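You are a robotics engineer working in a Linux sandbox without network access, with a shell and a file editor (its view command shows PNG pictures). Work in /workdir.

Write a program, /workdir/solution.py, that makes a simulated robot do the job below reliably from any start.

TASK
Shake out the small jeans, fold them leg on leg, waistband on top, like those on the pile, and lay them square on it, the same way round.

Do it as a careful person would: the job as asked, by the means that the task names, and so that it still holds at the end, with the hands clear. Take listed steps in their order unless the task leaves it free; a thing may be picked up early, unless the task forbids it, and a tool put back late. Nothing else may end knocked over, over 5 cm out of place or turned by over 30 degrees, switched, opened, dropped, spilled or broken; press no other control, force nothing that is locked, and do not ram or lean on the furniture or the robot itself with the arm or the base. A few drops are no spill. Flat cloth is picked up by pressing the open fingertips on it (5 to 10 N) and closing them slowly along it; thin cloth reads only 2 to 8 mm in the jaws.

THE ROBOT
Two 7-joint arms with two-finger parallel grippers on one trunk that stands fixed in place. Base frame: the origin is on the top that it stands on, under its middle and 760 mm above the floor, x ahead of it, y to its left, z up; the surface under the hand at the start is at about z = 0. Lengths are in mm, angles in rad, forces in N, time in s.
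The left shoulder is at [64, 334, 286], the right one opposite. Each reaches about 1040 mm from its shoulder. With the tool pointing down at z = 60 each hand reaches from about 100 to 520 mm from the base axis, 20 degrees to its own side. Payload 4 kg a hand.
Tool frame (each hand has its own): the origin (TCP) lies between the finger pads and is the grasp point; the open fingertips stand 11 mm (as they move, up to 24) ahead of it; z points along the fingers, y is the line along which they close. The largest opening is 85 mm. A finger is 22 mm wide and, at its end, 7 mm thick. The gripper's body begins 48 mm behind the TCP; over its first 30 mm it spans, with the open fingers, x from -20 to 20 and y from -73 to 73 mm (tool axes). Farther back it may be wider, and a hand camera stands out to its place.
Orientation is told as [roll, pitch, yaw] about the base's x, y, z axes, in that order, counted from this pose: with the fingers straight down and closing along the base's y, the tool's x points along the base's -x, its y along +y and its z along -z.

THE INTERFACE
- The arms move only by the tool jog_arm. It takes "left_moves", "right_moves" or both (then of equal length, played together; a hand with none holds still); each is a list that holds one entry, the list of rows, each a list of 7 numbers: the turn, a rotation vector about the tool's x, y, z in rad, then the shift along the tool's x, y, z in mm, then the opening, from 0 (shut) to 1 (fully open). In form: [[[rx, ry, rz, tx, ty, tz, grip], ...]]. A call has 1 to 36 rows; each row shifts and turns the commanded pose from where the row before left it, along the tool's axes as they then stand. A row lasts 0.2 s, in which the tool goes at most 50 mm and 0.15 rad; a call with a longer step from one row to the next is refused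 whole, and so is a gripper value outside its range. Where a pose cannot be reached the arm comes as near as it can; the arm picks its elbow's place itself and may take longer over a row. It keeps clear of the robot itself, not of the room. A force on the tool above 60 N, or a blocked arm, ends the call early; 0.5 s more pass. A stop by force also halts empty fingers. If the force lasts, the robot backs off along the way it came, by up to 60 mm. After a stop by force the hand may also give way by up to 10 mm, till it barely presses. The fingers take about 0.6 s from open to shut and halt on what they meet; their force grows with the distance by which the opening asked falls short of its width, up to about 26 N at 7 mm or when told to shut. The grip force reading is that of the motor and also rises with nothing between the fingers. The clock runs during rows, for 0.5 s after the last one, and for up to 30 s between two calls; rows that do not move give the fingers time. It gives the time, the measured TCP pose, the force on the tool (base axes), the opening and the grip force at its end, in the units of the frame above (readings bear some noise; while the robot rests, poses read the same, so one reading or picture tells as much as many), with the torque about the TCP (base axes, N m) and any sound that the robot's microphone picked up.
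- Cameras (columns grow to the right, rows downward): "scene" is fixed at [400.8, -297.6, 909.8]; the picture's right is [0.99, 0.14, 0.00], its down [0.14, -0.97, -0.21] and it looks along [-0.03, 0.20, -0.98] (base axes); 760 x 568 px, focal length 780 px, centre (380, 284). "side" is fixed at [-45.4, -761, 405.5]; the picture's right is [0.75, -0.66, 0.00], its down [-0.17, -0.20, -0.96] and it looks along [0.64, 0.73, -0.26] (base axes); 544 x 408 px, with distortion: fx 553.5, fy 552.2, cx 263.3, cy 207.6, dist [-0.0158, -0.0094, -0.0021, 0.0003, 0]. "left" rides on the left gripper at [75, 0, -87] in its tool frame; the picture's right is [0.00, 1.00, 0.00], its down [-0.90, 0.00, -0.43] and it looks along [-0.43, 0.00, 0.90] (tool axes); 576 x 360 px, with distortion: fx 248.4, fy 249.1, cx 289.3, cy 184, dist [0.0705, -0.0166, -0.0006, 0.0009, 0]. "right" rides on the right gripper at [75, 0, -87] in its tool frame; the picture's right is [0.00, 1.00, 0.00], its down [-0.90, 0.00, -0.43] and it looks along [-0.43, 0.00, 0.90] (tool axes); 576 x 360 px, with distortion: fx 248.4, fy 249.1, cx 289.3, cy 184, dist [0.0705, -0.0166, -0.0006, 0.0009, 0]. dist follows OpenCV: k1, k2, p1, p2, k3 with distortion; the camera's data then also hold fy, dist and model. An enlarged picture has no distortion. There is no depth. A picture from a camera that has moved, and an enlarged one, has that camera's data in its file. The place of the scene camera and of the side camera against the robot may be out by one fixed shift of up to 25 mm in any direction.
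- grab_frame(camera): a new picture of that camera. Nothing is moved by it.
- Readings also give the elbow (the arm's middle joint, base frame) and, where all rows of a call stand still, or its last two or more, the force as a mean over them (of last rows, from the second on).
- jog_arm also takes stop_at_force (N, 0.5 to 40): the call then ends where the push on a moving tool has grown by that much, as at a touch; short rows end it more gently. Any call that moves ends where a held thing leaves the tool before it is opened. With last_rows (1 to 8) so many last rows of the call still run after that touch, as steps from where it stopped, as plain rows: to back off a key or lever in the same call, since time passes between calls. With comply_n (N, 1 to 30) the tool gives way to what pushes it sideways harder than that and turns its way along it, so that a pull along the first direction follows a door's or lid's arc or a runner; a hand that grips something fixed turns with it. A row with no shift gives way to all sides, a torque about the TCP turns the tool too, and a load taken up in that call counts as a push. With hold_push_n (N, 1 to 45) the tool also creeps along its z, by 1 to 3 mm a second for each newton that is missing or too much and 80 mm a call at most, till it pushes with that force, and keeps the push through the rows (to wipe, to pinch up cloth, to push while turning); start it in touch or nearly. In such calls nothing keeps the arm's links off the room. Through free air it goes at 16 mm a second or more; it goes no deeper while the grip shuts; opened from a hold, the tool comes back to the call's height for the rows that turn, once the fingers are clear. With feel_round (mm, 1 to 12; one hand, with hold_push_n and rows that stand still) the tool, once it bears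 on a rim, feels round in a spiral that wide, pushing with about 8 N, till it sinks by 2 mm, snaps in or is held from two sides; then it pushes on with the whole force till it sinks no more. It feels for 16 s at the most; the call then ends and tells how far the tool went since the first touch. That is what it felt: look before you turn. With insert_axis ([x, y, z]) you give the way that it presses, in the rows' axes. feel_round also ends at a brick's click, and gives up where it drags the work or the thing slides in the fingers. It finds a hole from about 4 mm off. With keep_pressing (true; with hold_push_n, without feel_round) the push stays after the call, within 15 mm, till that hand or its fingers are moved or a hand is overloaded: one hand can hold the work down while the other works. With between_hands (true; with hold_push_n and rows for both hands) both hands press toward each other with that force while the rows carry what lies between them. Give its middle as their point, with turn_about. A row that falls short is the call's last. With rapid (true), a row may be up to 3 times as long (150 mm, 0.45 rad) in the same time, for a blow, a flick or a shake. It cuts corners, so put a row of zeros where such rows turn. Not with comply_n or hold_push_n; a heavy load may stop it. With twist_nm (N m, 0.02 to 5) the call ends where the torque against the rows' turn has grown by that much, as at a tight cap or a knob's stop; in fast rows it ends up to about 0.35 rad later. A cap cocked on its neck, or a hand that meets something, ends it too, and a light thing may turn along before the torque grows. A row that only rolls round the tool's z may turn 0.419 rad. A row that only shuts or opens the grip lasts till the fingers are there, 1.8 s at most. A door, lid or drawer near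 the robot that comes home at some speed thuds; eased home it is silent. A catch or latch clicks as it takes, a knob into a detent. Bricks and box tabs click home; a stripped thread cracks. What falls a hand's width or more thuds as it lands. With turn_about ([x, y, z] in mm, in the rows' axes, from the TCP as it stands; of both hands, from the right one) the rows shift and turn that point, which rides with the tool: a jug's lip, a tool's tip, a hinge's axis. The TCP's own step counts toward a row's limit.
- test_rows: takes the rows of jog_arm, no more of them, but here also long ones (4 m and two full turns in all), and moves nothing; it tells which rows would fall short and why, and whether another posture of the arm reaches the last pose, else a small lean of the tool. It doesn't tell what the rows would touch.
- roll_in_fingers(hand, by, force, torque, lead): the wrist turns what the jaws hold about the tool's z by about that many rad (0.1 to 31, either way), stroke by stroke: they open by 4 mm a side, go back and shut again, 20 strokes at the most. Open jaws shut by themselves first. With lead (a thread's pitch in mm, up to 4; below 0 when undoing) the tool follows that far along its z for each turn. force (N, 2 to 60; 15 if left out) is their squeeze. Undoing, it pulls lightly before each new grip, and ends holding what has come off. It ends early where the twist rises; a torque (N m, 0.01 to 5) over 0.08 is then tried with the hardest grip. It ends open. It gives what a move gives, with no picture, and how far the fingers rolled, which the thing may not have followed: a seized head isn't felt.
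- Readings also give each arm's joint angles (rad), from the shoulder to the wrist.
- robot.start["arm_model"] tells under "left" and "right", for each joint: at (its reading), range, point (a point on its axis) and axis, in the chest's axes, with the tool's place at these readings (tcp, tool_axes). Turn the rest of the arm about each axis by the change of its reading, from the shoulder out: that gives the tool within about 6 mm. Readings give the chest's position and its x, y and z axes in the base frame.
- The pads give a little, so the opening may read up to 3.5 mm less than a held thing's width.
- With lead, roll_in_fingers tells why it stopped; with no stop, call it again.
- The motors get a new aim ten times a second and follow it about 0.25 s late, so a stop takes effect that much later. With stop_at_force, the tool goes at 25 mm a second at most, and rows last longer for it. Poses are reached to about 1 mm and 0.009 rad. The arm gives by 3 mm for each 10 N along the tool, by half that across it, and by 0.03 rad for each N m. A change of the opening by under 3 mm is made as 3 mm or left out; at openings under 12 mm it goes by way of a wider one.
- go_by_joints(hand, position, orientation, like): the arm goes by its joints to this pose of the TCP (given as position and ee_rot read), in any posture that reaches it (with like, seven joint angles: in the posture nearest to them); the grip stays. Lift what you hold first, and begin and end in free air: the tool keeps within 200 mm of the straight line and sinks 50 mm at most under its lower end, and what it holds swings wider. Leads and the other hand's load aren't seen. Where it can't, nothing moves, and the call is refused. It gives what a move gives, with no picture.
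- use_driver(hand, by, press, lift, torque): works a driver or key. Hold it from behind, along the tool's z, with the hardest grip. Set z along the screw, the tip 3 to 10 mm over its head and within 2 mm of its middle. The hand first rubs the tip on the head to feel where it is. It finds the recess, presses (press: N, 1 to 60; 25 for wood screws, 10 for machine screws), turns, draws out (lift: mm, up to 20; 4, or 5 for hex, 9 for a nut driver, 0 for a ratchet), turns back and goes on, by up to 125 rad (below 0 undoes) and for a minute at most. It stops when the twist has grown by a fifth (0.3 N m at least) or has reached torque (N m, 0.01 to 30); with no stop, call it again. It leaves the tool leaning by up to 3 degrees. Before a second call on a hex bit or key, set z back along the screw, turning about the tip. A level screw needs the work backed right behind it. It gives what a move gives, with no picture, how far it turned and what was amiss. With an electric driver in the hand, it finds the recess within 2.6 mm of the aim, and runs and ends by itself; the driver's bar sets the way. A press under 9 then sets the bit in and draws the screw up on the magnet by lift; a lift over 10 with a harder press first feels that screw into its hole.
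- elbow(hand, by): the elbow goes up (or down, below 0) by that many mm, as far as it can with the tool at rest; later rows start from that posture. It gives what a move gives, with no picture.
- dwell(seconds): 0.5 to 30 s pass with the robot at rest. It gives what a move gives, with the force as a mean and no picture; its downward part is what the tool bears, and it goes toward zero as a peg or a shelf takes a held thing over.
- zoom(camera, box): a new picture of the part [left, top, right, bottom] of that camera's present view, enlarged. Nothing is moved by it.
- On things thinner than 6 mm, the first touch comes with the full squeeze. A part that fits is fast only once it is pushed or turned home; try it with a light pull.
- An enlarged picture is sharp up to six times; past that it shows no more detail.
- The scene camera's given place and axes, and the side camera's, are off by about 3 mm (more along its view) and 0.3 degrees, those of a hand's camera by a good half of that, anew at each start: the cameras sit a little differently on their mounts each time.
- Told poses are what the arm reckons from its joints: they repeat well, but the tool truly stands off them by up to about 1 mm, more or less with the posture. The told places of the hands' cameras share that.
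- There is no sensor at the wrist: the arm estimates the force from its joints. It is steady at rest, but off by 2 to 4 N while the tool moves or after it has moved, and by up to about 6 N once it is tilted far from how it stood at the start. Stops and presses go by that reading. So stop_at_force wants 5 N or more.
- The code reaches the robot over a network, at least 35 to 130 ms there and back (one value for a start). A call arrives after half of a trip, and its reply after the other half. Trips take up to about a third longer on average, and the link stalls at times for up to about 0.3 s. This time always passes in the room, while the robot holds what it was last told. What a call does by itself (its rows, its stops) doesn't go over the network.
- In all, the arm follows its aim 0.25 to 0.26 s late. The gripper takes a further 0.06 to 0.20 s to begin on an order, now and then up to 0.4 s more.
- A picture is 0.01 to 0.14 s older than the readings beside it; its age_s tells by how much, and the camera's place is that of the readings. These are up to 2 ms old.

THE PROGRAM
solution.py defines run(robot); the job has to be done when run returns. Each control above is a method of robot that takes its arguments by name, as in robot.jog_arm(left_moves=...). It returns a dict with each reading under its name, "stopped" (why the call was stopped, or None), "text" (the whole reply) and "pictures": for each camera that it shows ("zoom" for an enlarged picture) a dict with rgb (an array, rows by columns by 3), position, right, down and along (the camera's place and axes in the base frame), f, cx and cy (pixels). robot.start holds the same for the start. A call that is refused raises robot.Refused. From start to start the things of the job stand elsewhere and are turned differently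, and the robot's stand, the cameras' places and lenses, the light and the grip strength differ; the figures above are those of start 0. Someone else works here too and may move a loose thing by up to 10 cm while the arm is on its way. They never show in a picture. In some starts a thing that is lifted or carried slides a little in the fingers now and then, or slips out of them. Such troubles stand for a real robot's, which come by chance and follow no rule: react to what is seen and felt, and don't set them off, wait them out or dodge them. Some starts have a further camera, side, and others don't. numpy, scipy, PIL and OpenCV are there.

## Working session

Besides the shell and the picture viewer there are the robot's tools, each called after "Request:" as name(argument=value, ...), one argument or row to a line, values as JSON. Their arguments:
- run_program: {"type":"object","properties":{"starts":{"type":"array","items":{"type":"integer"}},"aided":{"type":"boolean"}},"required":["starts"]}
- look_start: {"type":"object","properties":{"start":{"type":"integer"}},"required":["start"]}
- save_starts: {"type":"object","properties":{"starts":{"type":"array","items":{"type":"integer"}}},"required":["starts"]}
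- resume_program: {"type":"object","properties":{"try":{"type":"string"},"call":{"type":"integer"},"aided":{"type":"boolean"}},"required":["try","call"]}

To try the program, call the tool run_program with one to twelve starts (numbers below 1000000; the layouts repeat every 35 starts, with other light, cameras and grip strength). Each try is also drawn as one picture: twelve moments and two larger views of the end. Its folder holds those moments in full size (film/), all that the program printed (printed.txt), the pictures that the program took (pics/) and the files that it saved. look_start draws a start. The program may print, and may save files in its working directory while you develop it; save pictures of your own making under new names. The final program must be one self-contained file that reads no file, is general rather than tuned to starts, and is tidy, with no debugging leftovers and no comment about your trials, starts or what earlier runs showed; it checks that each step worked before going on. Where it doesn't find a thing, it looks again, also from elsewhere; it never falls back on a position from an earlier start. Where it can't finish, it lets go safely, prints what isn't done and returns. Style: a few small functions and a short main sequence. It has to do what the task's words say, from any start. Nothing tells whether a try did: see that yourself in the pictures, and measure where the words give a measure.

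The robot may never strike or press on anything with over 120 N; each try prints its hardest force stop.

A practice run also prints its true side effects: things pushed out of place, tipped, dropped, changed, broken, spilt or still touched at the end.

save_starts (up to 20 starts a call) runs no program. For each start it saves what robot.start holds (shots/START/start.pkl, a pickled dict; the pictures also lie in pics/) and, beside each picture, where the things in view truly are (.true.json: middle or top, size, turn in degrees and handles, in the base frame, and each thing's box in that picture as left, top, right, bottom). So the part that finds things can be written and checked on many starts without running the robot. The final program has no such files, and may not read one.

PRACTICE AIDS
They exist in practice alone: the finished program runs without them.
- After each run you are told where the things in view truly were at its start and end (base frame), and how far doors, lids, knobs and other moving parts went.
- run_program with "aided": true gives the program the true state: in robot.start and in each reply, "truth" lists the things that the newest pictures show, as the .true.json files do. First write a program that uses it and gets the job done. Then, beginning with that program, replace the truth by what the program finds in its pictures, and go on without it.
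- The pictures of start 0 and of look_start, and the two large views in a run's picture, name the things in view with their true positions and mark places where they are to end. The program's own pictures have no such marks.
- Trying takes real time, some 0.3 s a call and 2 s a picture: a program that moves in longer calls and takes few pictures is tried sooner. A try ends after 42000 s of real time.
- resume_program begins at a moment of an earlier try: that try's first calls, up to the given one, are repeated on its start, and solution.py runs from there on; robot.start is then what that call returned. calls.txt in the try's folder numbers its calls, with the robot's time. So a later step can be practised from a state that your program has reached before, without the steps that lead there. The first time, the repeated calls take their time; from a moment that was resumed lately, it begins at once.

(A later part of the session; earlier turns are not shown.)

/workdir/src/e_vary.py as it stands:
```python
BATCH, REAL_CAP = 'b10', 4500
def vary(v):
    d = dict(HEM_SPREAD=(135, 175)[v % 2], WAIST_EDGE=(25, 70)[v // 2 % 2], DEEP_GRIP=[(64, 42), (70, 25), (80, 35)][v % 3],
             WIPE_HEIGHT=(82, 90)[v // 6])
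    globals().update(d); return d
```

View /workdir/viz/b.png

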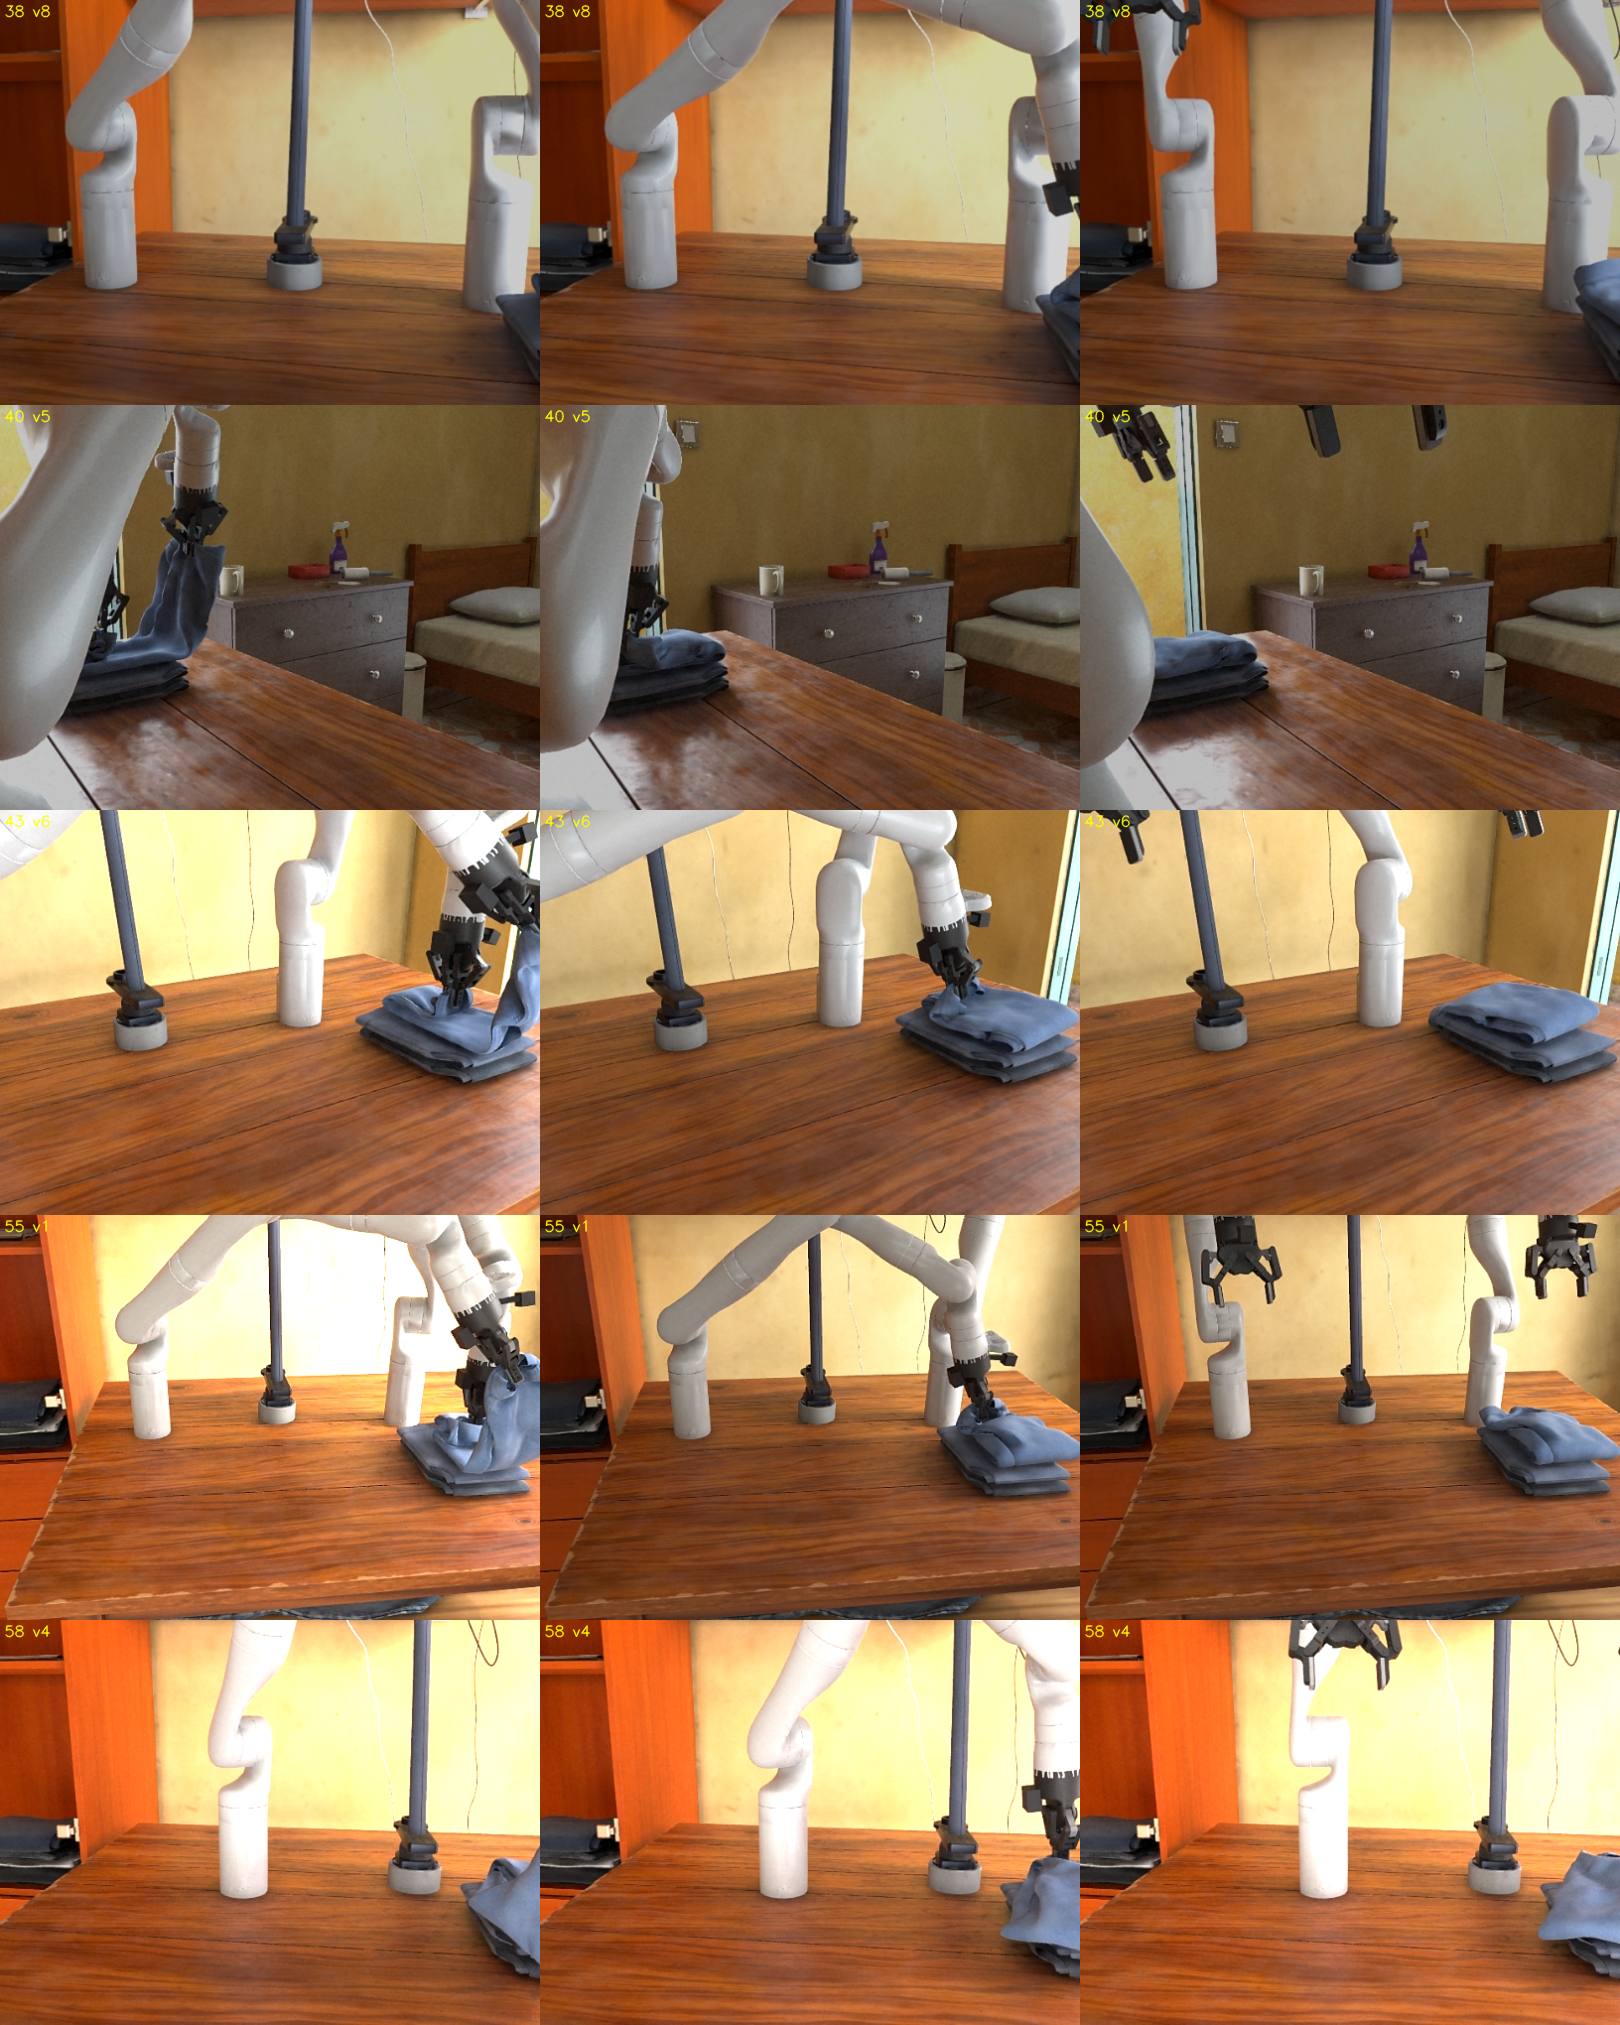

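```bash
cd /workdir; ls; wc -l src/*; cat tools/build.sh; cat src/a_arms.py
```

```text
pics
runs
shots
solution.py
src
start0
tools
var
viz
  333 src/a_arms.py
  151 src/b_vision.py
  316 src/c_task.py
   73 src/d_dev.py
    5 src/e_vary.py
  878 total
#!/bin/bash
cd /workdir/src
if [ "$1" = final ]; then cat a_arms.py b_vision.py c_task.py > ../solution.py; else cat a_arms.py b_vision.py c_task.py d_dev.py e_vary.py > ../solution.py; fi
wc -l ../solution.py
"""Shakes out a pair of jeans, folds them leg on leg and stacks them on the pile."""
import re
from collections import namedtuple
from contextlib import suppress

import cv2
import numpy as np
from scipy.optimize import minimize
from scipy.spatial.transform import Rotation

HANDS = ('left', 'right')
SIDE = {'left': 1, 'right': -1}
SHOULDER = {h: np.array([60., 330 * SIDE[h], 286]) for h in HANDS}
UPPER_ARM, FOREARM, TOOL = 421., 314., 330.
POSTS = np.array([[0, 0, 45, 2000], [60, 330, 52, 330], [60, -330, 52, 330]])  # x, y, radius, height
RADII = np.array([25, 38, 38, 48, 30, 50, 48, 45, 45, 50, 50])  # balls along an arm, from the fingers on
DOWN = np.diag([-1., 1, -1])
UP = np.array([0, 0, 1.])
X, Y = np.eye(2)
UPRIGHT = np.zeros(2)
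FULL = 85.
LEANS = np.array([(x, y) for x in np.arange(-10, 11) for y in np.arange(-10, 11) if np.hypot(x, y) < 10.5]) * .2

# A pose of a hand. at: the point between the fingertips; yaw: heading of its camera side; lean: level
# vector toward which the fingers are tipped, by its length in rad; gap: opening. None is "as before".
Pose = namedtuple('Pose', 'at yaw lean gap', defaults=(None,) * 4)


class Trouble(Exception):
    """A step did not work."""


def check(condition, trouble):
    if not condition:
        raise Trouble(trouble)


# ---------------------------------------------------------------- geometry

def unit(angle):
    return np.stack([np.cos(angle), np.sin(angle)], -1)


def heading(v):
    return np.arctan2(v[..., 1], v[..., 0])


def wrap(angle):
    return (angle + np.pi) % (2 * np.pi) - np.pi


def norm(v):
    return np.linalg.norm(v, axis=-1, keepdims=True) + 1e-9


def distance(a, b):
    return np.linalg.norm(a - b, axis=-1)


def toward(a, b):
    return (b - a) / norm(b - a)


def dot(a, b):
    return (a * b).sum(-1, keepdims=True)


def left_of(v):
    return np.stack([-v[..., 1], v[..., 0]], -1)


def raised(xy, z=0.):
    xy = np.asarray(xy, float)
    return np.concatenate([xy, np.broadcast_to(z, xy[..., :1].shape)], -1)


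def tool_axes(yaw, lean):
    """The tool's x and z axes."""
    tilt = norm(lean)
    way, ahead = raised(lean / tilt), raised(unit(yaw))
    x = ahead + dot(ahead, way) * ((np.cos(tilt) - 1) * way + np.sin(tilt) * UP)
    return x, np.sin(tilt) * way - np.cos(tilt) * UP


def rotation(yaw, lean):
    x, z = tool_axes(yaw, lean)
    return Rotation.from_matrix(np.stack([x, np.cross(z, x), z], -1))


def outward(hand, at):
    return heading(at[..., :2] - SHOULDER[hand][:2])


# ---------------------------------------------------------------- arm model

def tip_reach(gap):
    """How far the fingertips stand ahead of the TCP."""
    return 11 + 57 * (np.sqrt(1 - (gap / 114 - .1045) ** 2) - .7675)


def tcp(pose):
    return pose.at - tip_reach(pose.gap) * tool_axes(pose.yaw, pose.lean)[1]


def posture(hand, at, yaw, lean):
    """Balls that stand for the arm, and the summed squares of how far (mm) it is past its limits."""
    x, z = tool_axes(yaw, lean)
    y = np.cross(z, x)
    wrist = at - TOOL * z
    far = norm(wrist - SHOULDER[hand])
    way = (wrist - SHOULDER[hand]) / far
    side = np.cross(UP, way)
    off_axis = norm(side) * far
    side = side / norm(side)
    along = np.clip((far ** 2 + UPPER_ARM ** 2 - FOREARM ** 2) / (2 * far), -UPPER_ARM, UPPER_ARM)
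    elbow = SHOULDER[hand] + along * way + np.sqrt(UPPER_ARM ** 2 - along ** 2) * np.cross(way, side)
    fore = (wrist - elbow) / norm(wrist - elbow)
    hinge = np.cross(fore, z)
    bend = np.arctan2(norm(hinge), dot(fore, z))
    roll = np.arctan2(norm(np.cross(side, hinge)), dot(side, hinge))
    spin = np.arctan2(norm(np.cross(y, hinge)), -dot(y, hinge))
    balls = np.stack([at - 30 * z, at - 85 * z + 35 * y, at - 85 * z - 35 * y, at - 170 * z, at - 108 * z + 75 * x,
                      at - 230 * z + 20 * x, wrist, wrist - 105 * fore, wrist - 210 * fore, elbow,
                      (elbow + SHOULDER[hand]) / 2], -2)
    aside = distance(balls[..., :8, None, :2], POSTS[:, :2])
    above = np.maximum(balls[..., :8, None, 2] - POSTS[:, 3], 0)
    into_posts = RADII[:8, None] + POSTS[:, 2] + 28 - np.hypot(aside, above)
    excess = np.concatenate([
        far - 700, 275 - far, 130 - off_axis, -wrist[..., :1], 300 * (bend - 1.85), 300 * (.4 - bend),
        300 * (roll - 2.1), 300 * (spin - 2.5), RADII[1:] + 8 - balls[..., 1:, 2], into_posts.max(-1)], -1)
    return balls, (np.maximum(excess, 0) ** 2).sum(-1)


def crowding(one, other):
    """The same measure for two arms that come too near each other."""
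    gaps = distance(one[..., :, None, :], other[..., None, :, :]) - RADII[:, None] - RADII
    return (np.maximum(25 - gaps, 0) ** 2).sum((-1, -2))


def cheapest_chain(costs, first):
    """One of LEANS for each row of costs, so that costs and changes of lean are least in all."""
    change = 1500 * ((LEANS[:, None] - LEANS) ** 2).sum(-1)
    totals = [1500 * ((LEANS - first) ** 2).sum(-1) + costs[0]]
    for cost in costs[1:]:
        totals.append((totals[-1] + change).min(1) + cost)
    chain = [totals[-1].argmin()]
    for total in totals[-2::-1]:
        chain.append((total + change[chain[-1]]).argmin())
    return LEANS[chain[::-1]]


def settle_leans(at, yaw, wish, first, exact):
    """Leans along both hands' paths: smooth, near those wished, reachable and clear of each other."""
    probes = np.concatenate([np.zeros((1, 4)), 1e-5 * np.eye(4)]).reshape(5, 2, 1, 2)
    weight = np.full(wish.shape, 120.)
    weight[exact, -1] = 2e4

    def strain(lean):
        arms = [posture(h, at[i], yaw[i], lean[..., i, :, :]) for i, h in enumerate(HANDS)]
        return arms[0][1] + arms[1][1] + crowding(arms[0][0], arms[1][0])

    def cost(flat):
        lean = flat.reshape(wish.shape)
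        bad = strain(lean + probes)
        steps = np.diff(lean, axis=1, prepend=first[:, None])
        slope = (bad[1:] - bad[0]).reshape(2, 2, -1).transpose(0, 2, 1) / 1e-5
        slope += 2 * weight * (lean - wish) - 2 * 1500 * np.diff(steps, axis=1, append=0)
        return bad[0].sum() + (weight * (lean - wish) ** 2).sum() + 1500 * (steps ** 2).sum(), slope.ravel()

    def refined(guess):
        fit = minimize(cost, guess.ravel(), jac=True, method='L-BFGS-B', options={'maxiter': 70, 'ftol': 1e-5})
        lean = fit.x.reshape(wish.shape)
        lean[exact, -1] = wish[exact, -1]
        return lean, np.sqrt(strain(lean).max())

    best = refined(wish + (first - wish[:, 0])[:, None] * np.linspace(1, 0, wish.shape[1] + 1)[1:, None])
    if best[1] < 12:
        return best
    guess = best[0].copy()
    for i in (0, 1, 0):
        other = posture(HANDS[1 - i], at[1 - i], yaw[1 - i], guess[1 - i])[0]
        balls, bad = posture(HANDS[i], at[i][:, None], yaw[i][:, None] + 0 * LEANS[:, 0], LEANS)
        off = (weight[i][:, None] * (LEANS - wish[i][:, None]) ** 2).sum(-1)
        guess[i] = cheapest_chain(bad + crowding(balls, other[:, None]) + off, first[i])
    return min(best, refined(guess), key=lambda found: found[1])


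def pinch_poses(spots, wishes):
    """Easiest poses with both fingertips on the table. spots: hand -> (place, line of closing)."""
    tilt, side = (grid.reshape(-1, 1) for grid in np.meshgrid(np.radians(np.arange(-48., 61, 3)), (1, -1)))
    poses, balls, cost = {}, [], 0
    for hand, (xy, across) in spots.items():
        ahead = side * left_of(across)
        twist, lean = wrap(heading(ahead) - outward(hand, xy)), tilt * ahead
        yaw = outward(hand, xy) + twist
        arm, bad = posture(hand, np.array([[raised(xy, 5)], [raised(xy, 105)]]), yaw, lean)
        cost = np.add.outer(cost, bad.sum(0) + 60 * distance(lean, wishes.get(hand, UPRIGHT)) ** 2 + 20 * twist ** 2)
        poses[hand] = [Pose(xy, *pair) for pair in zip(yaw, lean)]
        balls.append(arm[0])
    if len(spots) == 2:
        cost = cost + 2 * crowding(balls[0][:, None], balls[1])
    return {hand: poses[hand][n] for hand, n in zip(spots, np.unravel_index(cost.argmin(), cost.shape))}


def look_pose(hand, xy, z=380):
    """A pose whose camera looks down on xy."""
    way, far = outward(hand, xy), distance(xy, SHOULDER[hand][:2]) - 70
    cramped = max(285 - far, 0)
    return Pose(raised(SHOULDER[hand][:2] + (far + .6 * cramped) * unit(way), z), way,
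                (.44 - cramped / 700) * unit(way), FULL)


# ---------------------------------------------------------------- motion

class Arms:
    """Moves the hands and keeps the latest readings."""

    def __init__(self, robot):
        self.robot, self.now = robot, robot.start
        self.gap = {h: FULL for h in HANDS}

    def turn(self, hand):
        return Rotation.from_matrix(Rotation.from_euler('xyz', self.now[hand + '_ee_rot']).as_matrix() @ DOWN)

    def pose(self, hand):
        x, _, z = self.turn(hand).as_matrix().T
        at = self.now[hand + '_position'] + tip_reach(self.gap[hand]) * z
        lean = z[:2] / norm(z[:2]) * np.arccos(np.clip(-z[2], -1, 1))
        yaw = heading(Rotation.from_rotvec(raised(left_of(lean))).apply(x))
        return Pose(at, outward(hand, at) + wrap(yaw - outward(hand, at)), lean, self.gap[hand])

    def shifted(self, hand, by):
        return Pose(self.pose(hand).at + by)

    def holds(self, hand):
        return self.gap[hand] == 0 and self.now[hand + '_grip_width'] > 1

    def picture(self, hand):
        return self.robot.grab_frame(camera=hand)['pictures'][hand]

    def rows(self, hand, path):
        at, turn, rows = self.now[hand + '_position'], self.turn(hand), []
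        for pose in path:
            then = rotation(pose.yaw, pose.lean)
            rows.append([*(turn.inv() * then).as_rotvec().tolist(), *turn.inv().apply(tcp(pose) - at).tolist(),
                         float(pose.gap / FULL)])
            at, turn = tcp(pose), then
        return [rows]

    def play(self, paths, **options):
        """Runs paths (hand: list of poses, one a row). Goes on where only a fold has slipped from a grip."""
        holding = [h for h in HANDS if self.holds(h)]
        for _ in range(8):
            self.now = self.robot.jog_arm(**{h + '_moves': self.rows(h, paths[h][:36]) for h in paths}, **options)
            stop = self.now['stopped']
            slip = re.search(r'row (\d+).*left the tool', stop or '')
            done = max(int(slip[1]) - 2, 0) if slip else 36
            self.gap.update({h: paths[h][:max(done, 1)][-1].gap for h in paths})
            check(slip or not stop, stop)
            check(all(self.holds(h) or self.gap[h] for h in holding), 'the jeans slipped from a hand')
            if not slip and 'hold_push_n' not in options:
                short = max(distance(self.pose(h).at, paths[h][:36][-1].at) for h in paths)
                check(short < 35, 'a hand did not get to its place')
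            paths = {h: path[done:] for h, path in paths.items()}
            if not any(paths.values()):
                return
        raise Trouble('the jeans keep slipping')

    def rest(self, rows, hands=HANDS, **options):
        self.play({h: [self.pose(h)] * rows for h in hands}, **options)

    def plan(self, exact, keys):
        """Close-set poses of both hands through their key poses, as rows of seven numbers."""
        lines = [[np.hstack(self.pose(h))] for h in HANDS]
        for n in range(max(map(len, keys.values()))):
            for hand, line in zip(HANDS, lines):
                key = (keys.get(hand, [])[n:] or [Pose()])[0]
                line.append(np.hstack([old if new is None else new for old, new in zip(np.split(line[-1], [3, 4, 6]), key)]))
        lines = np.array(lines)
        steps = np.diff(lines, axis=1)
        counts = np.ceil(np.maximum(norm(steps[..., :3]) / 60, norm(steps[..., 3:6]) / .25).max(0)[:, 0]).astype(int)
        fine = np.concatenate([lines[:, n, None] + steps[:, n, None] * np.arange(1, c + 1)[:, None] / c
                               for n, c in enumerate(counts)], 1)
        exact = np.array([exact or h not in keys for h in HANDS])
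        fine[..., 4:6], self.strain = settle_leans(fine[..., :3], fine[..., 3], fine[..., 4:6], lines[:, 0, 4:6], exact)
        check(self.strain < 50, 'there is no clear way for the arms')
        return np.concatenate([lines[:, :1], fine], 1)

    def move(self, speed=220, exact=False, **keys):
        """Moves the hands through their key poses at up to speed mm/s; exact keeps the last lean as given."""
        fine = self.plan(exact, keys)
        steps = np.diff(fine, axis=1)
        turns = np.array([(r[:-1].inv() * r[1:]).magnitude() for r in (rotation(f[:, 3], f[:, 4:6]) for f in fine)])
        shifts = norm(steps[..., :3])[..., 0] + 24 * turns
        rows = np.max([shifts / (speed / 5), turns / max(.13, speed / 1750), np.abs(steps[..., 6]) / 25], (0, 1))
        clock = np.r_[0, np.cumsum(rows + 1e-6)]
        ticks = np.linspace(0, clock[-1], int(np.ceil(clock[-1])) + 1)[1:]
        paths = {}
        for hand, line in zip(HANDS, fine):
            if hand in keys or np.abs(line - line[0]).max() > .06:
                table = np.stack([np.interp(ticks, clock, column) for column in line.T], 1)
                paths[hand] = [Pose(r[:3], r[3], r[4:6], r[6]) for r in table]
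        self.play(paths, rapid=True)

    def swing(self, hand, pose):
        """Goes to a pose by the joints, into the posture that the arm model expects."""
        pose = pose._replace(gap=self.gap[hand])
        way = outward(hand, posture(hand, *pose[:3])[0][6])
        euler = Rotation.from_matrix(rotation(pose.yaw, pose.lean).as_matrix() @ DOWN).as_euler('xyz')
        like = SIDE[hand] * np.array([-way, 0, 0, 0, 0, 0, way - pose.yaw]) + [0, 0, 0, 1.6, 0, 1.2, 0]
        self.now = self.robot.go_by_joints(hand=hand, position=tcp(pose).tolist(), orientation=euler.tolist(),
                                           like=like.tolist())

    def straighten(self, hands):
        """Brings arms whose elbows have drifted aside back into the expected posture."""
        for hand in hands:
            pose = self.pose(hand)
            way = outward(hand, posture(hand, *pose[:3])[0][6])
            if abs(self.now[hand + '_joint angles'][0] + SIDE[hand] * way) > .5:
                with suppress(self.robot.Refused):
                    self.swing(hand, pose)

    def look(self, z=380, **spots):
        """Pictures taken from above the given spots."""
        try:
            self.move(480, True, **{h: [look_pose(h, xy, z)] for h, xy in spots.items()})
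        except Trouble:
            for hand, xy in spots.items():
                self.swing(hand, look_pose(hand, xy, z))
        self.straighten(spots)
        return [self.picture(h) for h in spots]
```

```bash
cd /workdir; cat src/b_vision.py
```

```text
# ---------------------------------------------------------------- vision

CELL, CORNER, SHAPE = 2., np.array([-100., -1100.]), (600, 1000)  # the map of the table
PLACES = np.moveaxis(np.indices(SHAPE), 0, -1) * CELL + CORNER
FINGERS = np.array([(0, 300), (140, 262), (170, 212), (207, 212), (203, 342), (373, 342), (369, 212),
                    (407, 212), (436, 262), (576, 300), (576, 360), (0, 360)])  # in a hand camera's picture
PILE_TOP = 54.

# along points from the end with the waistband to the other; half holds half the length and half the width.
Pile = namedtuple('Pile', 'centre along half')


def lens(picture):
    matrix = [[picture['f'], 0, picture['cx']], [0, picture.get('fy', picture['f']), picture['cy']], [0, 0, 1]]
    return np.array(matrix, float), np.array(picture.get('dist', np.zeros(5)), float)


def on_level(picture, pixels, z):
    """Where the rays through pixels meet the height z."""
    flat = cv2.undistortPoints(np.reshape(pixels, (-1, 1, 2)).astype(float), *lens(picture))[:, 0]
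    rays = flat @ np.array([picture['right'], picture['down']]) + picture['along']
    eye = np.array(picture['position'])
    return eye[:2] + rays[:, :2] * (eye[2] - z) / np.maximum(-rays[:, 2:], .05)


def sample(picture, image, places, z):
    """The values of an image at a grid of places at height z."""
    axes = np.array([picture['right'], picture['down'], picture['along']])
    local = (raised(places.reshape(-1, 2), z) - picture['position']) @ axes.T
    pixels = cv2.projectPoints(local, np.zeros(3), np.zeros(3), *lens(picture))[0]
    return cv2.remap(image, pixels.reshape(places.shape).astype(np.float32), None, cv2.INTER_LINEAR)


def grid(centre, way, along, across):
    return centre + along[:, None, None] * way + across[:, None] * left_of(way)


def blueness(picture):
    rgb = cv2.GaussianBlur(picture['rgb'].astype(np.float32), (0, 0), .8)
    return (rgb[..., 2] - rgb[..., 0]) / (rgb.sum(-1) + 15)


def denim(picture):
    """Mask of the denim in a hand camera's picture."""
    blue = cv2.fillPoly(blueness(picture), [FINGERS], -1)
    smooth = cv2.blur(blue, (3, 3))
    core = (smooth > max(np.percentile(smooth, 99) - .085, .015)).astype(np.uint8)
    core = cv2.morphologyEx(core, cv2.MORPH_OPEN, np.ones((5, 5), np.uint8))
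    core = cv2.morphologyEx(core, cv2.MORPH_CLOSE, np.ones((5, 5), np.uint8))
    return core | (cv2.dilate(core, np.ones((5, 5), np.uint8)) & (blue > -.08))


def paint(chart, outline, value):
    cv2.fillPoly(chart, [np.round((outline - CORNER)[:, ::-1] / CELL).astype(np.int32)], value)


def patches(pictures, z, pile=None, radius=1000):
    """The patches of denim at height z within radius of a camera, but for the pile: arrays of points, largest first."""
    whole = np.zeros(SHAPE, np.uint8)
    for picture in pictures:
        chart, eye = np.zeros_like(whole), np.array(picture['position'])
        mask = cv2.resize(denim(picture), None, fx=2, fy=2, interpolation=cv2.INTER_NEAREST)
        for outline in cv2.findContours(mask, cv2.RETR_EXTERNAL, cv2.CHAIN_APPROX_NONE)[0]:
            paint(chart, on_level(picture, outline / 2 - .25, z), 1)
        if pile:
            foot = grid(pile.centre, pile.along, *np.outer(pile.half + 17, (-1, 1))).reshape(-1, 2)
            top = eye[:2] + (foot - eye[:2]) * (eye[2] - z) / (eye[2] - PILE_TOP)
            paint(chart, cv2.convexHull(np.r_[foot, top].astype(np.float32))[:, 0], 0)
        whole |= chart & (distance(PLACES, eye[:2]) < radius)
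    count, labels, stats, _ = cv2.connectedComponentsWithStats(whole, connectivity=4)
    return sorted((PLACES[labels == n] for n in range(1, count) if stats[n, 4] * CELL ** 2 > 3000), key=len, reverse=True)


def jeans_in(pictures, pile, z=6, radius=1000):
    found = patches(pictures, z, pile, radius)
    check(found, 'the jeans are not in sight')
    return found[0]


def boxed(points):
    """The least rectangle round a patch, as a Pile, and how much of it the patch fills."""
    centre, size, angle = cv2.minAreaRect(points.astype(np.float32))
    along = unit(np.radians(angle + 90 * (size[1] > size[0])))
    box = Pile(np.array(centre), along * np.sign(along[0] + 1e-9), np.sort(size)[::-1] / 2)
    return box, len(points) * CELL ** 2 / (np.prod(size) + 1)


def pile_in(picture):
    """The patch that looks most like a pile of folded jeans, or None."""
    boxes = [boxed(points) for points in patches([picture], PILE_TOP - 14)]
    boxes = [(box, fill) for box, fill in boxes if fill > .85 and 105 < box.half[0] < 165 and 80 < box.half[1] < 130]
    return max(boxes, key=lambda found: found[1])[0] if boxes else None


def stitching(picture, pile, end):
    """How clearly the seam of a waistband shows across one end (+1 or -1) of the pile."""
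    places = grid(pile.centre, end * pile.along, pile.half[0] - np.arange(14., 66), np.arange(-10., 70))
    light = np.log(sample(picture, picture['rgb'][..., 2].astype(np.float32), places, PILE_TOP - 8) + 5).mean(1)
    return (light[:-12] + light[12:] - 2 * light[6:-6]).max()


def loose_end(points):
    """The point of a patch that sticks out most, and the way from there into the patch."""
    rim = cv2.convexHull(points.astype(np.float32))[:, 0].astype(float)
    tip = rim[np.maximum(260 - distance(rim[:, None], points[::7]), 0).sum(1).argmin()]
    return tip, toward(tip, points[distance(points, tip) < 90].mean(0))


def leg_end(points, way):
    """Middle of the end of a band of cloth that runs along way, and its direction there."""
    for _ in range(3):
        depth = (points @ way).max() - points @ way
        check(depth.max() > 60, 'no leg lies in sight')
        near = points[(depth > 35) & (depth < 75)].mean(0)
        behind = points[(depth > 125) & (depth < 165) & (distance(points, near) < 170)]
        if len(behind):
            way = toward(behind.mean(0), near)
    along, across = (points - near) @ way, (points - near) @ left_of(way)
    check((np.abs(across) < 15).any(), 'no leg lies in sight')
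    end = along[np.abs(across) < 15].max()
    band = across[(np.abs(along - end + 30) < 8) & (np.abs(across) < 130)]
    return near + end * way + (band.max() + band.min()) / 2 * left_of(way), way


def waist_edge(points, way):
    """The waistband that ends a patch toward way: its outward normal, its near and its far corner."""
    def length(normal):
        along = points @ normal
        return (along > along.max() - 22).sum() * (1 + normal @ way)

    points = points[points @ way > (points @ way).max() - 160]
    normal = max(unit(heading(way) + np.radians(np.arange(-50, 51, 2))), key=length)
    across = left_of(normal) * np.sign(left_of(normal)[0])
    near, far = [points[np.argmax(points @ (1.3 * normal + side * across))] for side in (-1, 1)]
    return normal, near, far


def spans(points, origin, way, stations):
    """The offsets of a patch's right and left edge from a line, at stations along it."""
    along, across = (points - origin) @ way, (points - origin) @ left_of(way)
    bands = [across[np.abs(along - station) < 5] for station in stations]
    check(all(map(len, bands)), 'the jeans do not lie stretched out')
    return np.array([(band.min(), band.max()) for band in bands])


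def denim_at(picture, place):
    """Whether denim lies on the table round a place."""
    steps = np.arange(-20., 21, 4)
    return sample(picture, denim(picture), grid(place, X, steps, steps), 4).mean() > .4
```

```bash
cd /workdir; cat src/c_task.py
```

```text
# ---------------------------------------------------------------- handling cloth

PUSH = 7
ATTEMPTS = 6
HEM_SPREAD = 135
WAIST_EDGE = 25
DEEP_GRIP = (64, 42)
WIPE_HEIGHT = 84
CLOSE = {'hold_push_n': PUSH}


def touch(arms, spots, gap, wishes=None, z=4):
    """Presses open fingertips on the cloth. spots: hand -> (place, line of closing)."""
    poses = pinch_poses(spots, wishes or {})
    arms.move(480, True, **{h: [p._replace(at=raised(p.at, z + 100), gap=gap)] for h, p in poses.items()})
    arms.move(240, True, **{h: [Pose(raised(p.at, z + 2 + 11 * np.sin(norm(p.lean))))] for h, p in poses.items()})
    arms.rest(4, spots, hold_push_n=PUSH)


def pinch(arms, edges, gap, inset, one_sided=False, wishes=None, z=4):
    """Pinches cloth by its edges (hand -> point, way into the cloth). One-sided, the inner finger keeps its place."""
    touch(arms, {h: (at + inset * way, way) for h, (at, way) in edges.items()}, gap, wishes, z)
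    gaps = np.r_[np.linspace(gap, 0, int(np.ceil(gap / 7)) + 1)[1:], 0, 0]
    shifts = one_sided * (gap - np.maximum(gaps, 6)) / 2
    arms.play({h: [arms.pose(h)._replace(at=arms.pose(h).at + shift * raised(way), gap=g) for g, shift in zip(gaps, shifts)]
               for h, (_, way) in edges.items()}, **CLOSE)


def release(arms, ways, gap=45, wipe=None):
    """Opens the hands and draws them off along their ways (hand -> level vector), after a level wipe if one is given."""
    arms.play({h: [arms.pose(h)._replace(gap=gap)] for h in ways})
    if wipe is not None:
        arms.move(120, **{h: [arms.shifted(h, wipe)] for h in ways})
    arms.move(240, **{h: [arms.shifted(h, raised(way, 100))] for h, way in ways.items()})


def take(arms, find, *grip, **how):
    """Pinches the edges that find() gives and lifts them a little; looks and pinches again after a miss."""
    for _ in range(3):
        edges = find()
        pinch(arms, edges, *grip, **how)
        if all(map(arms.holds, edges)):
            try:
                return arms.move(240, **{h: [arms.shifted(h, 40 * UP)] for h in edges})
            except Trouble as trouble:
                print('Pinching again:', trouble)
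        release(arms, {h: UPRIGHT for h in edges})
    raise Trouble('the fingers do not catch the cloth')


def put_down(arms, pile):
    """Lays whatever hangs from the hands on the free part of the table, lets go and lifts the hands."""
    hanging = [h for h in HANDS if arms.holds(h) and arms.pose(h).at[2] > 100]
    y = max(pile.centre[1] - 620, -420)
    keys = {h: [look_pose(h, np.array([400, y + 450 * SIDE[h]]))] for h in HANDS if not arms.holds(h)}
    for hand in hanging:
        x = 420 + 120 * SIDE[hand] * (len(hanging) - 1)
        keys[hand] = [Pose((x, y + 150, np.clip(arms.pose(hand).at[2], 300, 750)), 0., UPRIGHT), Pose((x, y, 50))]
    with suppress(Trouble, arms.robot.Refused):
        if hanging:
            arms.move(240, **keys)
    with suppress(Trouble, arms.robot.Refused):
        arms.play({h: [arms.pose(h)._replace(gap=FULL)] * 2 for h in HANDS})
        arms.move(240, **{h: [arms.shifted(h, max(200 - arms.pose(h).at[2], 0) * UP)] for h in HANDS})


# ---------------------------------------------------------------- looking

def find_pile(arms, spots):
    """Looks for the pile from the given spots in turn, then closely from above it."""
    for spot in spots:
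        picture, = arms.look(480, left=np.array(spot))
        pile = pile_in(picture)
        if pile:
            picture, = arms.look(left=pile.centre + 30 * X)
            pile = pile_in(picture)
        if pile:
            turned = stitching(picture, pile, 1) > 2 * max(stitching(picture, pile, -1), .04)
            return pile._replace(along=-pile.along) if turned else pile
    raise Trouble('the pile is not in sight')


def follow_pile(arms, pile):
    """The pile as it stands now."""
    picture, _ = arms.look(left=pile.centre + 30 * X, right=np.array([lane(pile) + 50, pile.centre[1] - 660]))
    seen = pile_in(picture) or pile
    return seen._replace(along=seen.along * np.sign(seen.along @ pile.along))


def lane(pile):
    """The x of the line beside the pile along which the jeans are laid out."""
    return min(pile.centre[0] + 115, 400)


def scan(arms, pile, z=6):
    """The jeans as both hands see them along the lane."""
    x, y = lane(pile) + 50, pile.centre[1]
    return jeans_in(arms.look(left=np.array([x, y - 270]), right=np.array([x, y - 660])), pile, z)


def find_loose_end(arms, pile):
    points = scan(arms, pile, 15)
    tip, way = loose_end(points)
    across = left_of(unit(outward('right', tip)))
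    return {'right': (tip + 25 * way, across)}


def find_tail(arms, pile, spot):
    end, way = leg_end(jeans_in(arms.look(left=spot), pile), Y)
    check(end[1] > arms.pose('right').at[1] + 120, 'no leg trails on the table')
    return {'left': (end, -way)}


def find_waist(arms, pile):
    normal, near, far = waist_edge(scan(arms, pile), Y)
    check(205 < distance(near, far) < 275, 'the waistband does not lie open')
    inward = 38 * toward(near, far)
    return {'right': (near + inward, -normal), 'left': (far - inward, -normal)}


def find_fold(arms, pile):
    """For each hand, a point on the outer seam of the near leg and its match on the far leg."""
    points = scan(arms, pile)
    normal, near, far = waist_edge(points, -Y)
    middle, across = (near + far) / 2, left_of(-normal)
    waist, hip, grip = spans(points, middle, -normal, (30, 200, WAIST_EDGE))
    check(675 < ((middle - points) @ normal).max() < 760 and 235 < np.ptp(waist) < 290 and np.ptp(hip) > 315
          and len(points) * CELL ** 2 > 172000, 'the jeans do not lie flat and open')
    goal, start = middle - WAIST_EDGE * normal + grip[:, None] * across
    far_hem, near_hem = (points[np.argmax(points @ (side * across - normal))] for side in (-1, 1))
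    hem = near_hem + 25 * toward(near_hem, start)
    return {'right': (start, goal), 'left': (hem, goal + (distance(start, hem) - 3) * toward(goal, far_hem))}


def find_strip(arms, pile):
    """Waist end and hem end of the jeans folded leg on leg, and how far their widest part lies left of that line."""
    points = scan(arms, pile, 10)
    waist, hem = (leg_end(points, way)[0] for way in (-Y, Y))
    edges = spans(points, waist, toward(waist, hem), np.arange(40, distance(waist, hem) - 40, 30))
    check(670 < distance(waist, hem) < 770 and np.ptp(edges) < 215, 'the legs do not lie on each other')
    return waist, hem, (edges.min() + edges.max()) / 2


# ---------------------------------------------------------------- the steps

def hold_by_hems(arms, pile):
    """Lifts the jeans by one end and trails them, so that the other hand can take the leg that hung lowest."""
    take(arms, lambda: find_loose_end(arms, pile), 60, 0, z=8)
    y = min(-420, pile.centre[1] - 560)
    spot = np.array([450, y + 300])
    for height in (1065, 765):
        top = np.array([410, y + 480, height])
        way = outward('right', top)
        arms.move(400, right=[arms.shifted('right', 160 * UP * (height > 1000)), Pose(top, way, 1.9 * unit(way))],
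                  left=[Pose(), look_pose('left', np.array([420, 330]))])
        arms.rest(3, ['right'])
        arms.move(200, right=[Pose(top - (0, 130, 50)), Pose(top - (0, 480, 210), 0., 1.42 * unit(-.7))],
                  left=[Pose(), look_pose('left', spot)])
        try:
            return take(arms, lambda: find_tail(arms, pile, spot), 50, 35)
        except Trouble as trouble:
            check(arms.holds('right'), trouble)
    raise Trouble('no leg trails on the table')


def hang(arms, x, half, y, z):
    """Lifts the jeans with both hands side by side."""
    check(all(map(arms.holds, HANDS)), 'the jeans slipped from a hand')
    keys = {}
    for hand in HANDS:
        now = arms.pose(hand)
        keys[hand] = [Pose(now.at + 100 * UP * (now.at[2] < 200)),
                      Pose((x + half * SIDE[hand], y, z), np.pi * np.round(now.yaw / np.pi), UPRIGHT)]
    arms.move(350, **keys)


def shake(arms):
    arms.play({h: [arms.pose(h)._replace(at=arms.pose(h).at - (0, y, 0)) for y in (90, 90, 0, 0) * 3] for h in HANDS},
              rapid=True)


def lay(arms, path, wipe=None):
    """Lays what both hands hold along a path of y and z, and lets go."""
    leans = np.linspace(1.1, .2, len(path))
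    keys = {h: [Pose((arms.pose(h).at[0], y, z), None, lean * Y * (h == 'right')) for (y, z), lean in zip(path, leans)]
            for h in HANDS}
    arms.move(240, **{h: keys[h][:1] for h in HANDS})
    arms.rest(5)
    arms.move(220, **{h: keys[h][1:] for h in HANDS})
    release(arms, {h: -20 * Y for h in HANDS}, 45 if wipe is None else 30, wipe)


def open_waist(arms, pile):
    """Lays the jeans out by their hems, which leaves the waistband open beside the pile."""
    start, end = pile.centre[1] - 105, max(pile.centre[1] - 770, -480)
    hang(arms, lane(pile) - 30, HEM_SPREAD, max(start - 200, 60), 730)
    lay(arms, [(start, 720), (start - 120, 625), (end + 50, max(50, 750 - start + end)), (end, 14)])


def shake_out(arms, pile):
    """Shakes the jeans by the waistband and lays them flat with the legs toward the pile."""
    take(arms, lambda: find_waist(arms, pile), 50, 35)
    goal = pile.centre[1] - 795
    end = max(goal, -470)
    hang(arms, lane(pile), distance(*(arms.pose(h).at for h in HANDS)) / 2 - 2, 120, 745)
    shake(arms)
    lay(arms, [(end + 735, 735), (end + 680, 665), (end + 560, 605), (end + 60, 62), (end, 12)], wipe=raised(-45 * Y))
    if end > goal + 15:
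        arms.move(480, left=[look_pose('left', np.array([lane(pile), end + 300]))])
        touch(arms, {'right': (np.array([lane(pile), end - 5]), X)}, FULL)
        now = arms.pose('right')
        steps = np.linspace(0, goal - end, int((end - goal) / 20) + 2)[1:]
        arms.play({'right': [now._replace(at=now.at + (0, y, 0)) for y in steps]}, hold_push_n=PUSH)
        arms.move(240, right=[arms.shifted('right', 100 * UP)])


def fold_legs(arms, pile):
    """Turns the near leg over onto the far one."""
    ends = {}

    def edges():
        ends.update(find_fold(arms, pile))
        return {h: (start, toward(start, goal)) for h, (start, goal) in ends.items()}

    take(arms, edges, 44, 5, True)
    keys = {}
    for hand, (start, goal) in ends.items():
        way, start = toward(start, goal), arms.pose(hand).at[:2]
        reach = distance(start, goal) / 2
        keys[hand] = [Pose(raised(start + .7 * reach * way, .8 * reach - 10)),
                      Pose(raised(goal - (20 + .7 * reach) * way, .8 * reach + 5), None, -.8 * way),
                      Pose(raised(goal - 20 * way, 27))]
    arms.move(160, **keys)
    release(arms, {h: 63 * toward(*ends[h]) for h in HANDS})


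def lift_strip(arms, pile):
    """Takes the folded jeans by both ends, through all layers. Returns their length and sideways bulge."""
    gap, inset = DEEP_GRIP
    for _ in range(3):
        waist, hem, bulge = find_strip(arms, pile)
        way = toward(waist, hem)
        pinch(arms, {'right': (waist, way), 'left': (hem, -way)}, gap, inset, True, {'right': .44 * X}, 8)
        back = {h: [arms.shifted(h, 15 * UP)] for h in HANDS}
        if all(map(arms.holds, HANDS)):
            arms.move(240, **{h: [arms.shifted(h, raised(-SIDE[h] * 150 * way, 200))] for h in HANDS})
            if not any(denim_at(arms.picture(h), end - SIDE[h] * 50 * way) for h, end in zip(HANDS, (hem, waist))):
                return way, distance(waist, hem), bulge
            arms.move(200, **back)
        release(arms, {h: SIDE[h] * 20 * way for h in HANDS})
        gap, inset = gap + 8, inset + 4
    raise Trouble('the fingers do not catch both legs')


def stack(arms, pile, way, length, bulge):
    """Lowers the middle of the strip onto the pile, then folds the hems in and the waistband over them."""
    def on_pile(x, y, z):
        return raised(pile.centre + x * pile.along + y * left_of(pile.along), PILE_TOP + z)

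    def sag(slack):
        return 48 * np.arcsinh(slack / 48), np.hypot(slack, 48) - 48

    held = DEEP_GRIP[1] + DEEP_GRIP[0] / 2
    (waist_x, waist_z), (hem_x, hem_z) = sag(368 - held), sag(length - 378 - held)
    spots = {'right': (12 + waist_x, bulge - 8, waist_z), 'left': (12 - hem_x, bulge + 22, hem_z)}
    turn, middle = wrap(heading(pile.along) - heading(-way)), sum(arms.pose(h).at[:2] for h in HANDS) / 2
    keys = {}
    for hand, (x, y, z) in spots.items():
        now = arms.pose(hand)
        lean = (.44 * left_of(pile.along)) if hand == 'right' else UPRIGHT
        keys[hand] = [Pose(raised(middle - x * way, z + 115)),
                      Pose(raised((middle + pile.centre) / 2 + x * unit(heading(-way) + turn / 2), z + 115), now.yaw + turn / 2),
                      Pose(on_pile(x, y, z + 37), now.yaw + turn, lean)]
    arms.move(240, **keys)
    arms.rest(5)
    (waist_x, waist_y, waist_z), (hem_x, hem_y, hem_z) = spots.values()
    arms.move(120, right=[Pose(on_pile(waist_x, waist_y, waist_z)), Pose(on_pile(170, waist_y, waist_z - 55))],
              left=[Pose(on_pile(hem_x, hem_y, hem_z)), Pose(on_pile(hem_x, hem_y, hem_z - 65))])
    arms.move(140, left=[Pose(on_pile(length - 652 - held, hem_y + 10, 26))])
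    release(arms, {'left': 10 * pile.along}, 24, raised(45 * pile.along))
    arms.move(400, left=[look_pose('left', pile.centre + 130 * pile.along + 230 * left_of(pile.along), 460)])
    arms.move(140, right=[Pose(on_pile(100, waist_y, waist_z - 50)), Pose(on_pile(held - 122, -24, 40), None, -.4 * pile.along)])
    release(arms, {'right': -10 * pile.along}, 24, on_pile(-112, -24, WIPE_HEIGHT - PILE_TOP) - arms.pose('right').at)


def overhang(arms, pile):
    """How far anything sticks out over the edges that the pile had."""
    picture, _ = arms.look(left=pile.centre + 30 * X, right=np.array([350, -250]))
    found = patches([picture], PILE_TOP + 5)
    check(found, 'the pile is not in sight')
    points = min(found, key=lambda patch: distance(patch.mean(0), pile.centre)) - pile.centre
    return (np.abs(points @ np.array([pile.along, left_of(pile.along)]).T) - pile.half).max()


def attempt(arms, pile):
    hold_by_hems(arms, pile)
    open_waist(arms, pile)
    shake_out(arms, pile)
    fold_legs(arms, pile)
    pile = follow_pile(arms, pile)
    stack(arms, pile, *lift_strip(arms, pile))
    print('The jeans lie on the pile and stick out by %.0f mm.' % overhang(arms, pile))


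def run(robot):
    arms = Arms(robot)
    for hand in HANDS:
        arms.swing(hand, look_pose(hand, np.array([400, 300 * SIDE[hand]]), 480))
    pile = find_pile(arms, [(400, 300), (450, 50), (400, 550)])
    for _ in range(ATTEMPTS):
        try:
            return attempt(arms, pile)
        except (Trouble, robot.Refused) as trouble:
            print('Starting again:', trouble)
            put_down(arms, pile)
    print('Not done: the jeans are not folded and stacked.')
```

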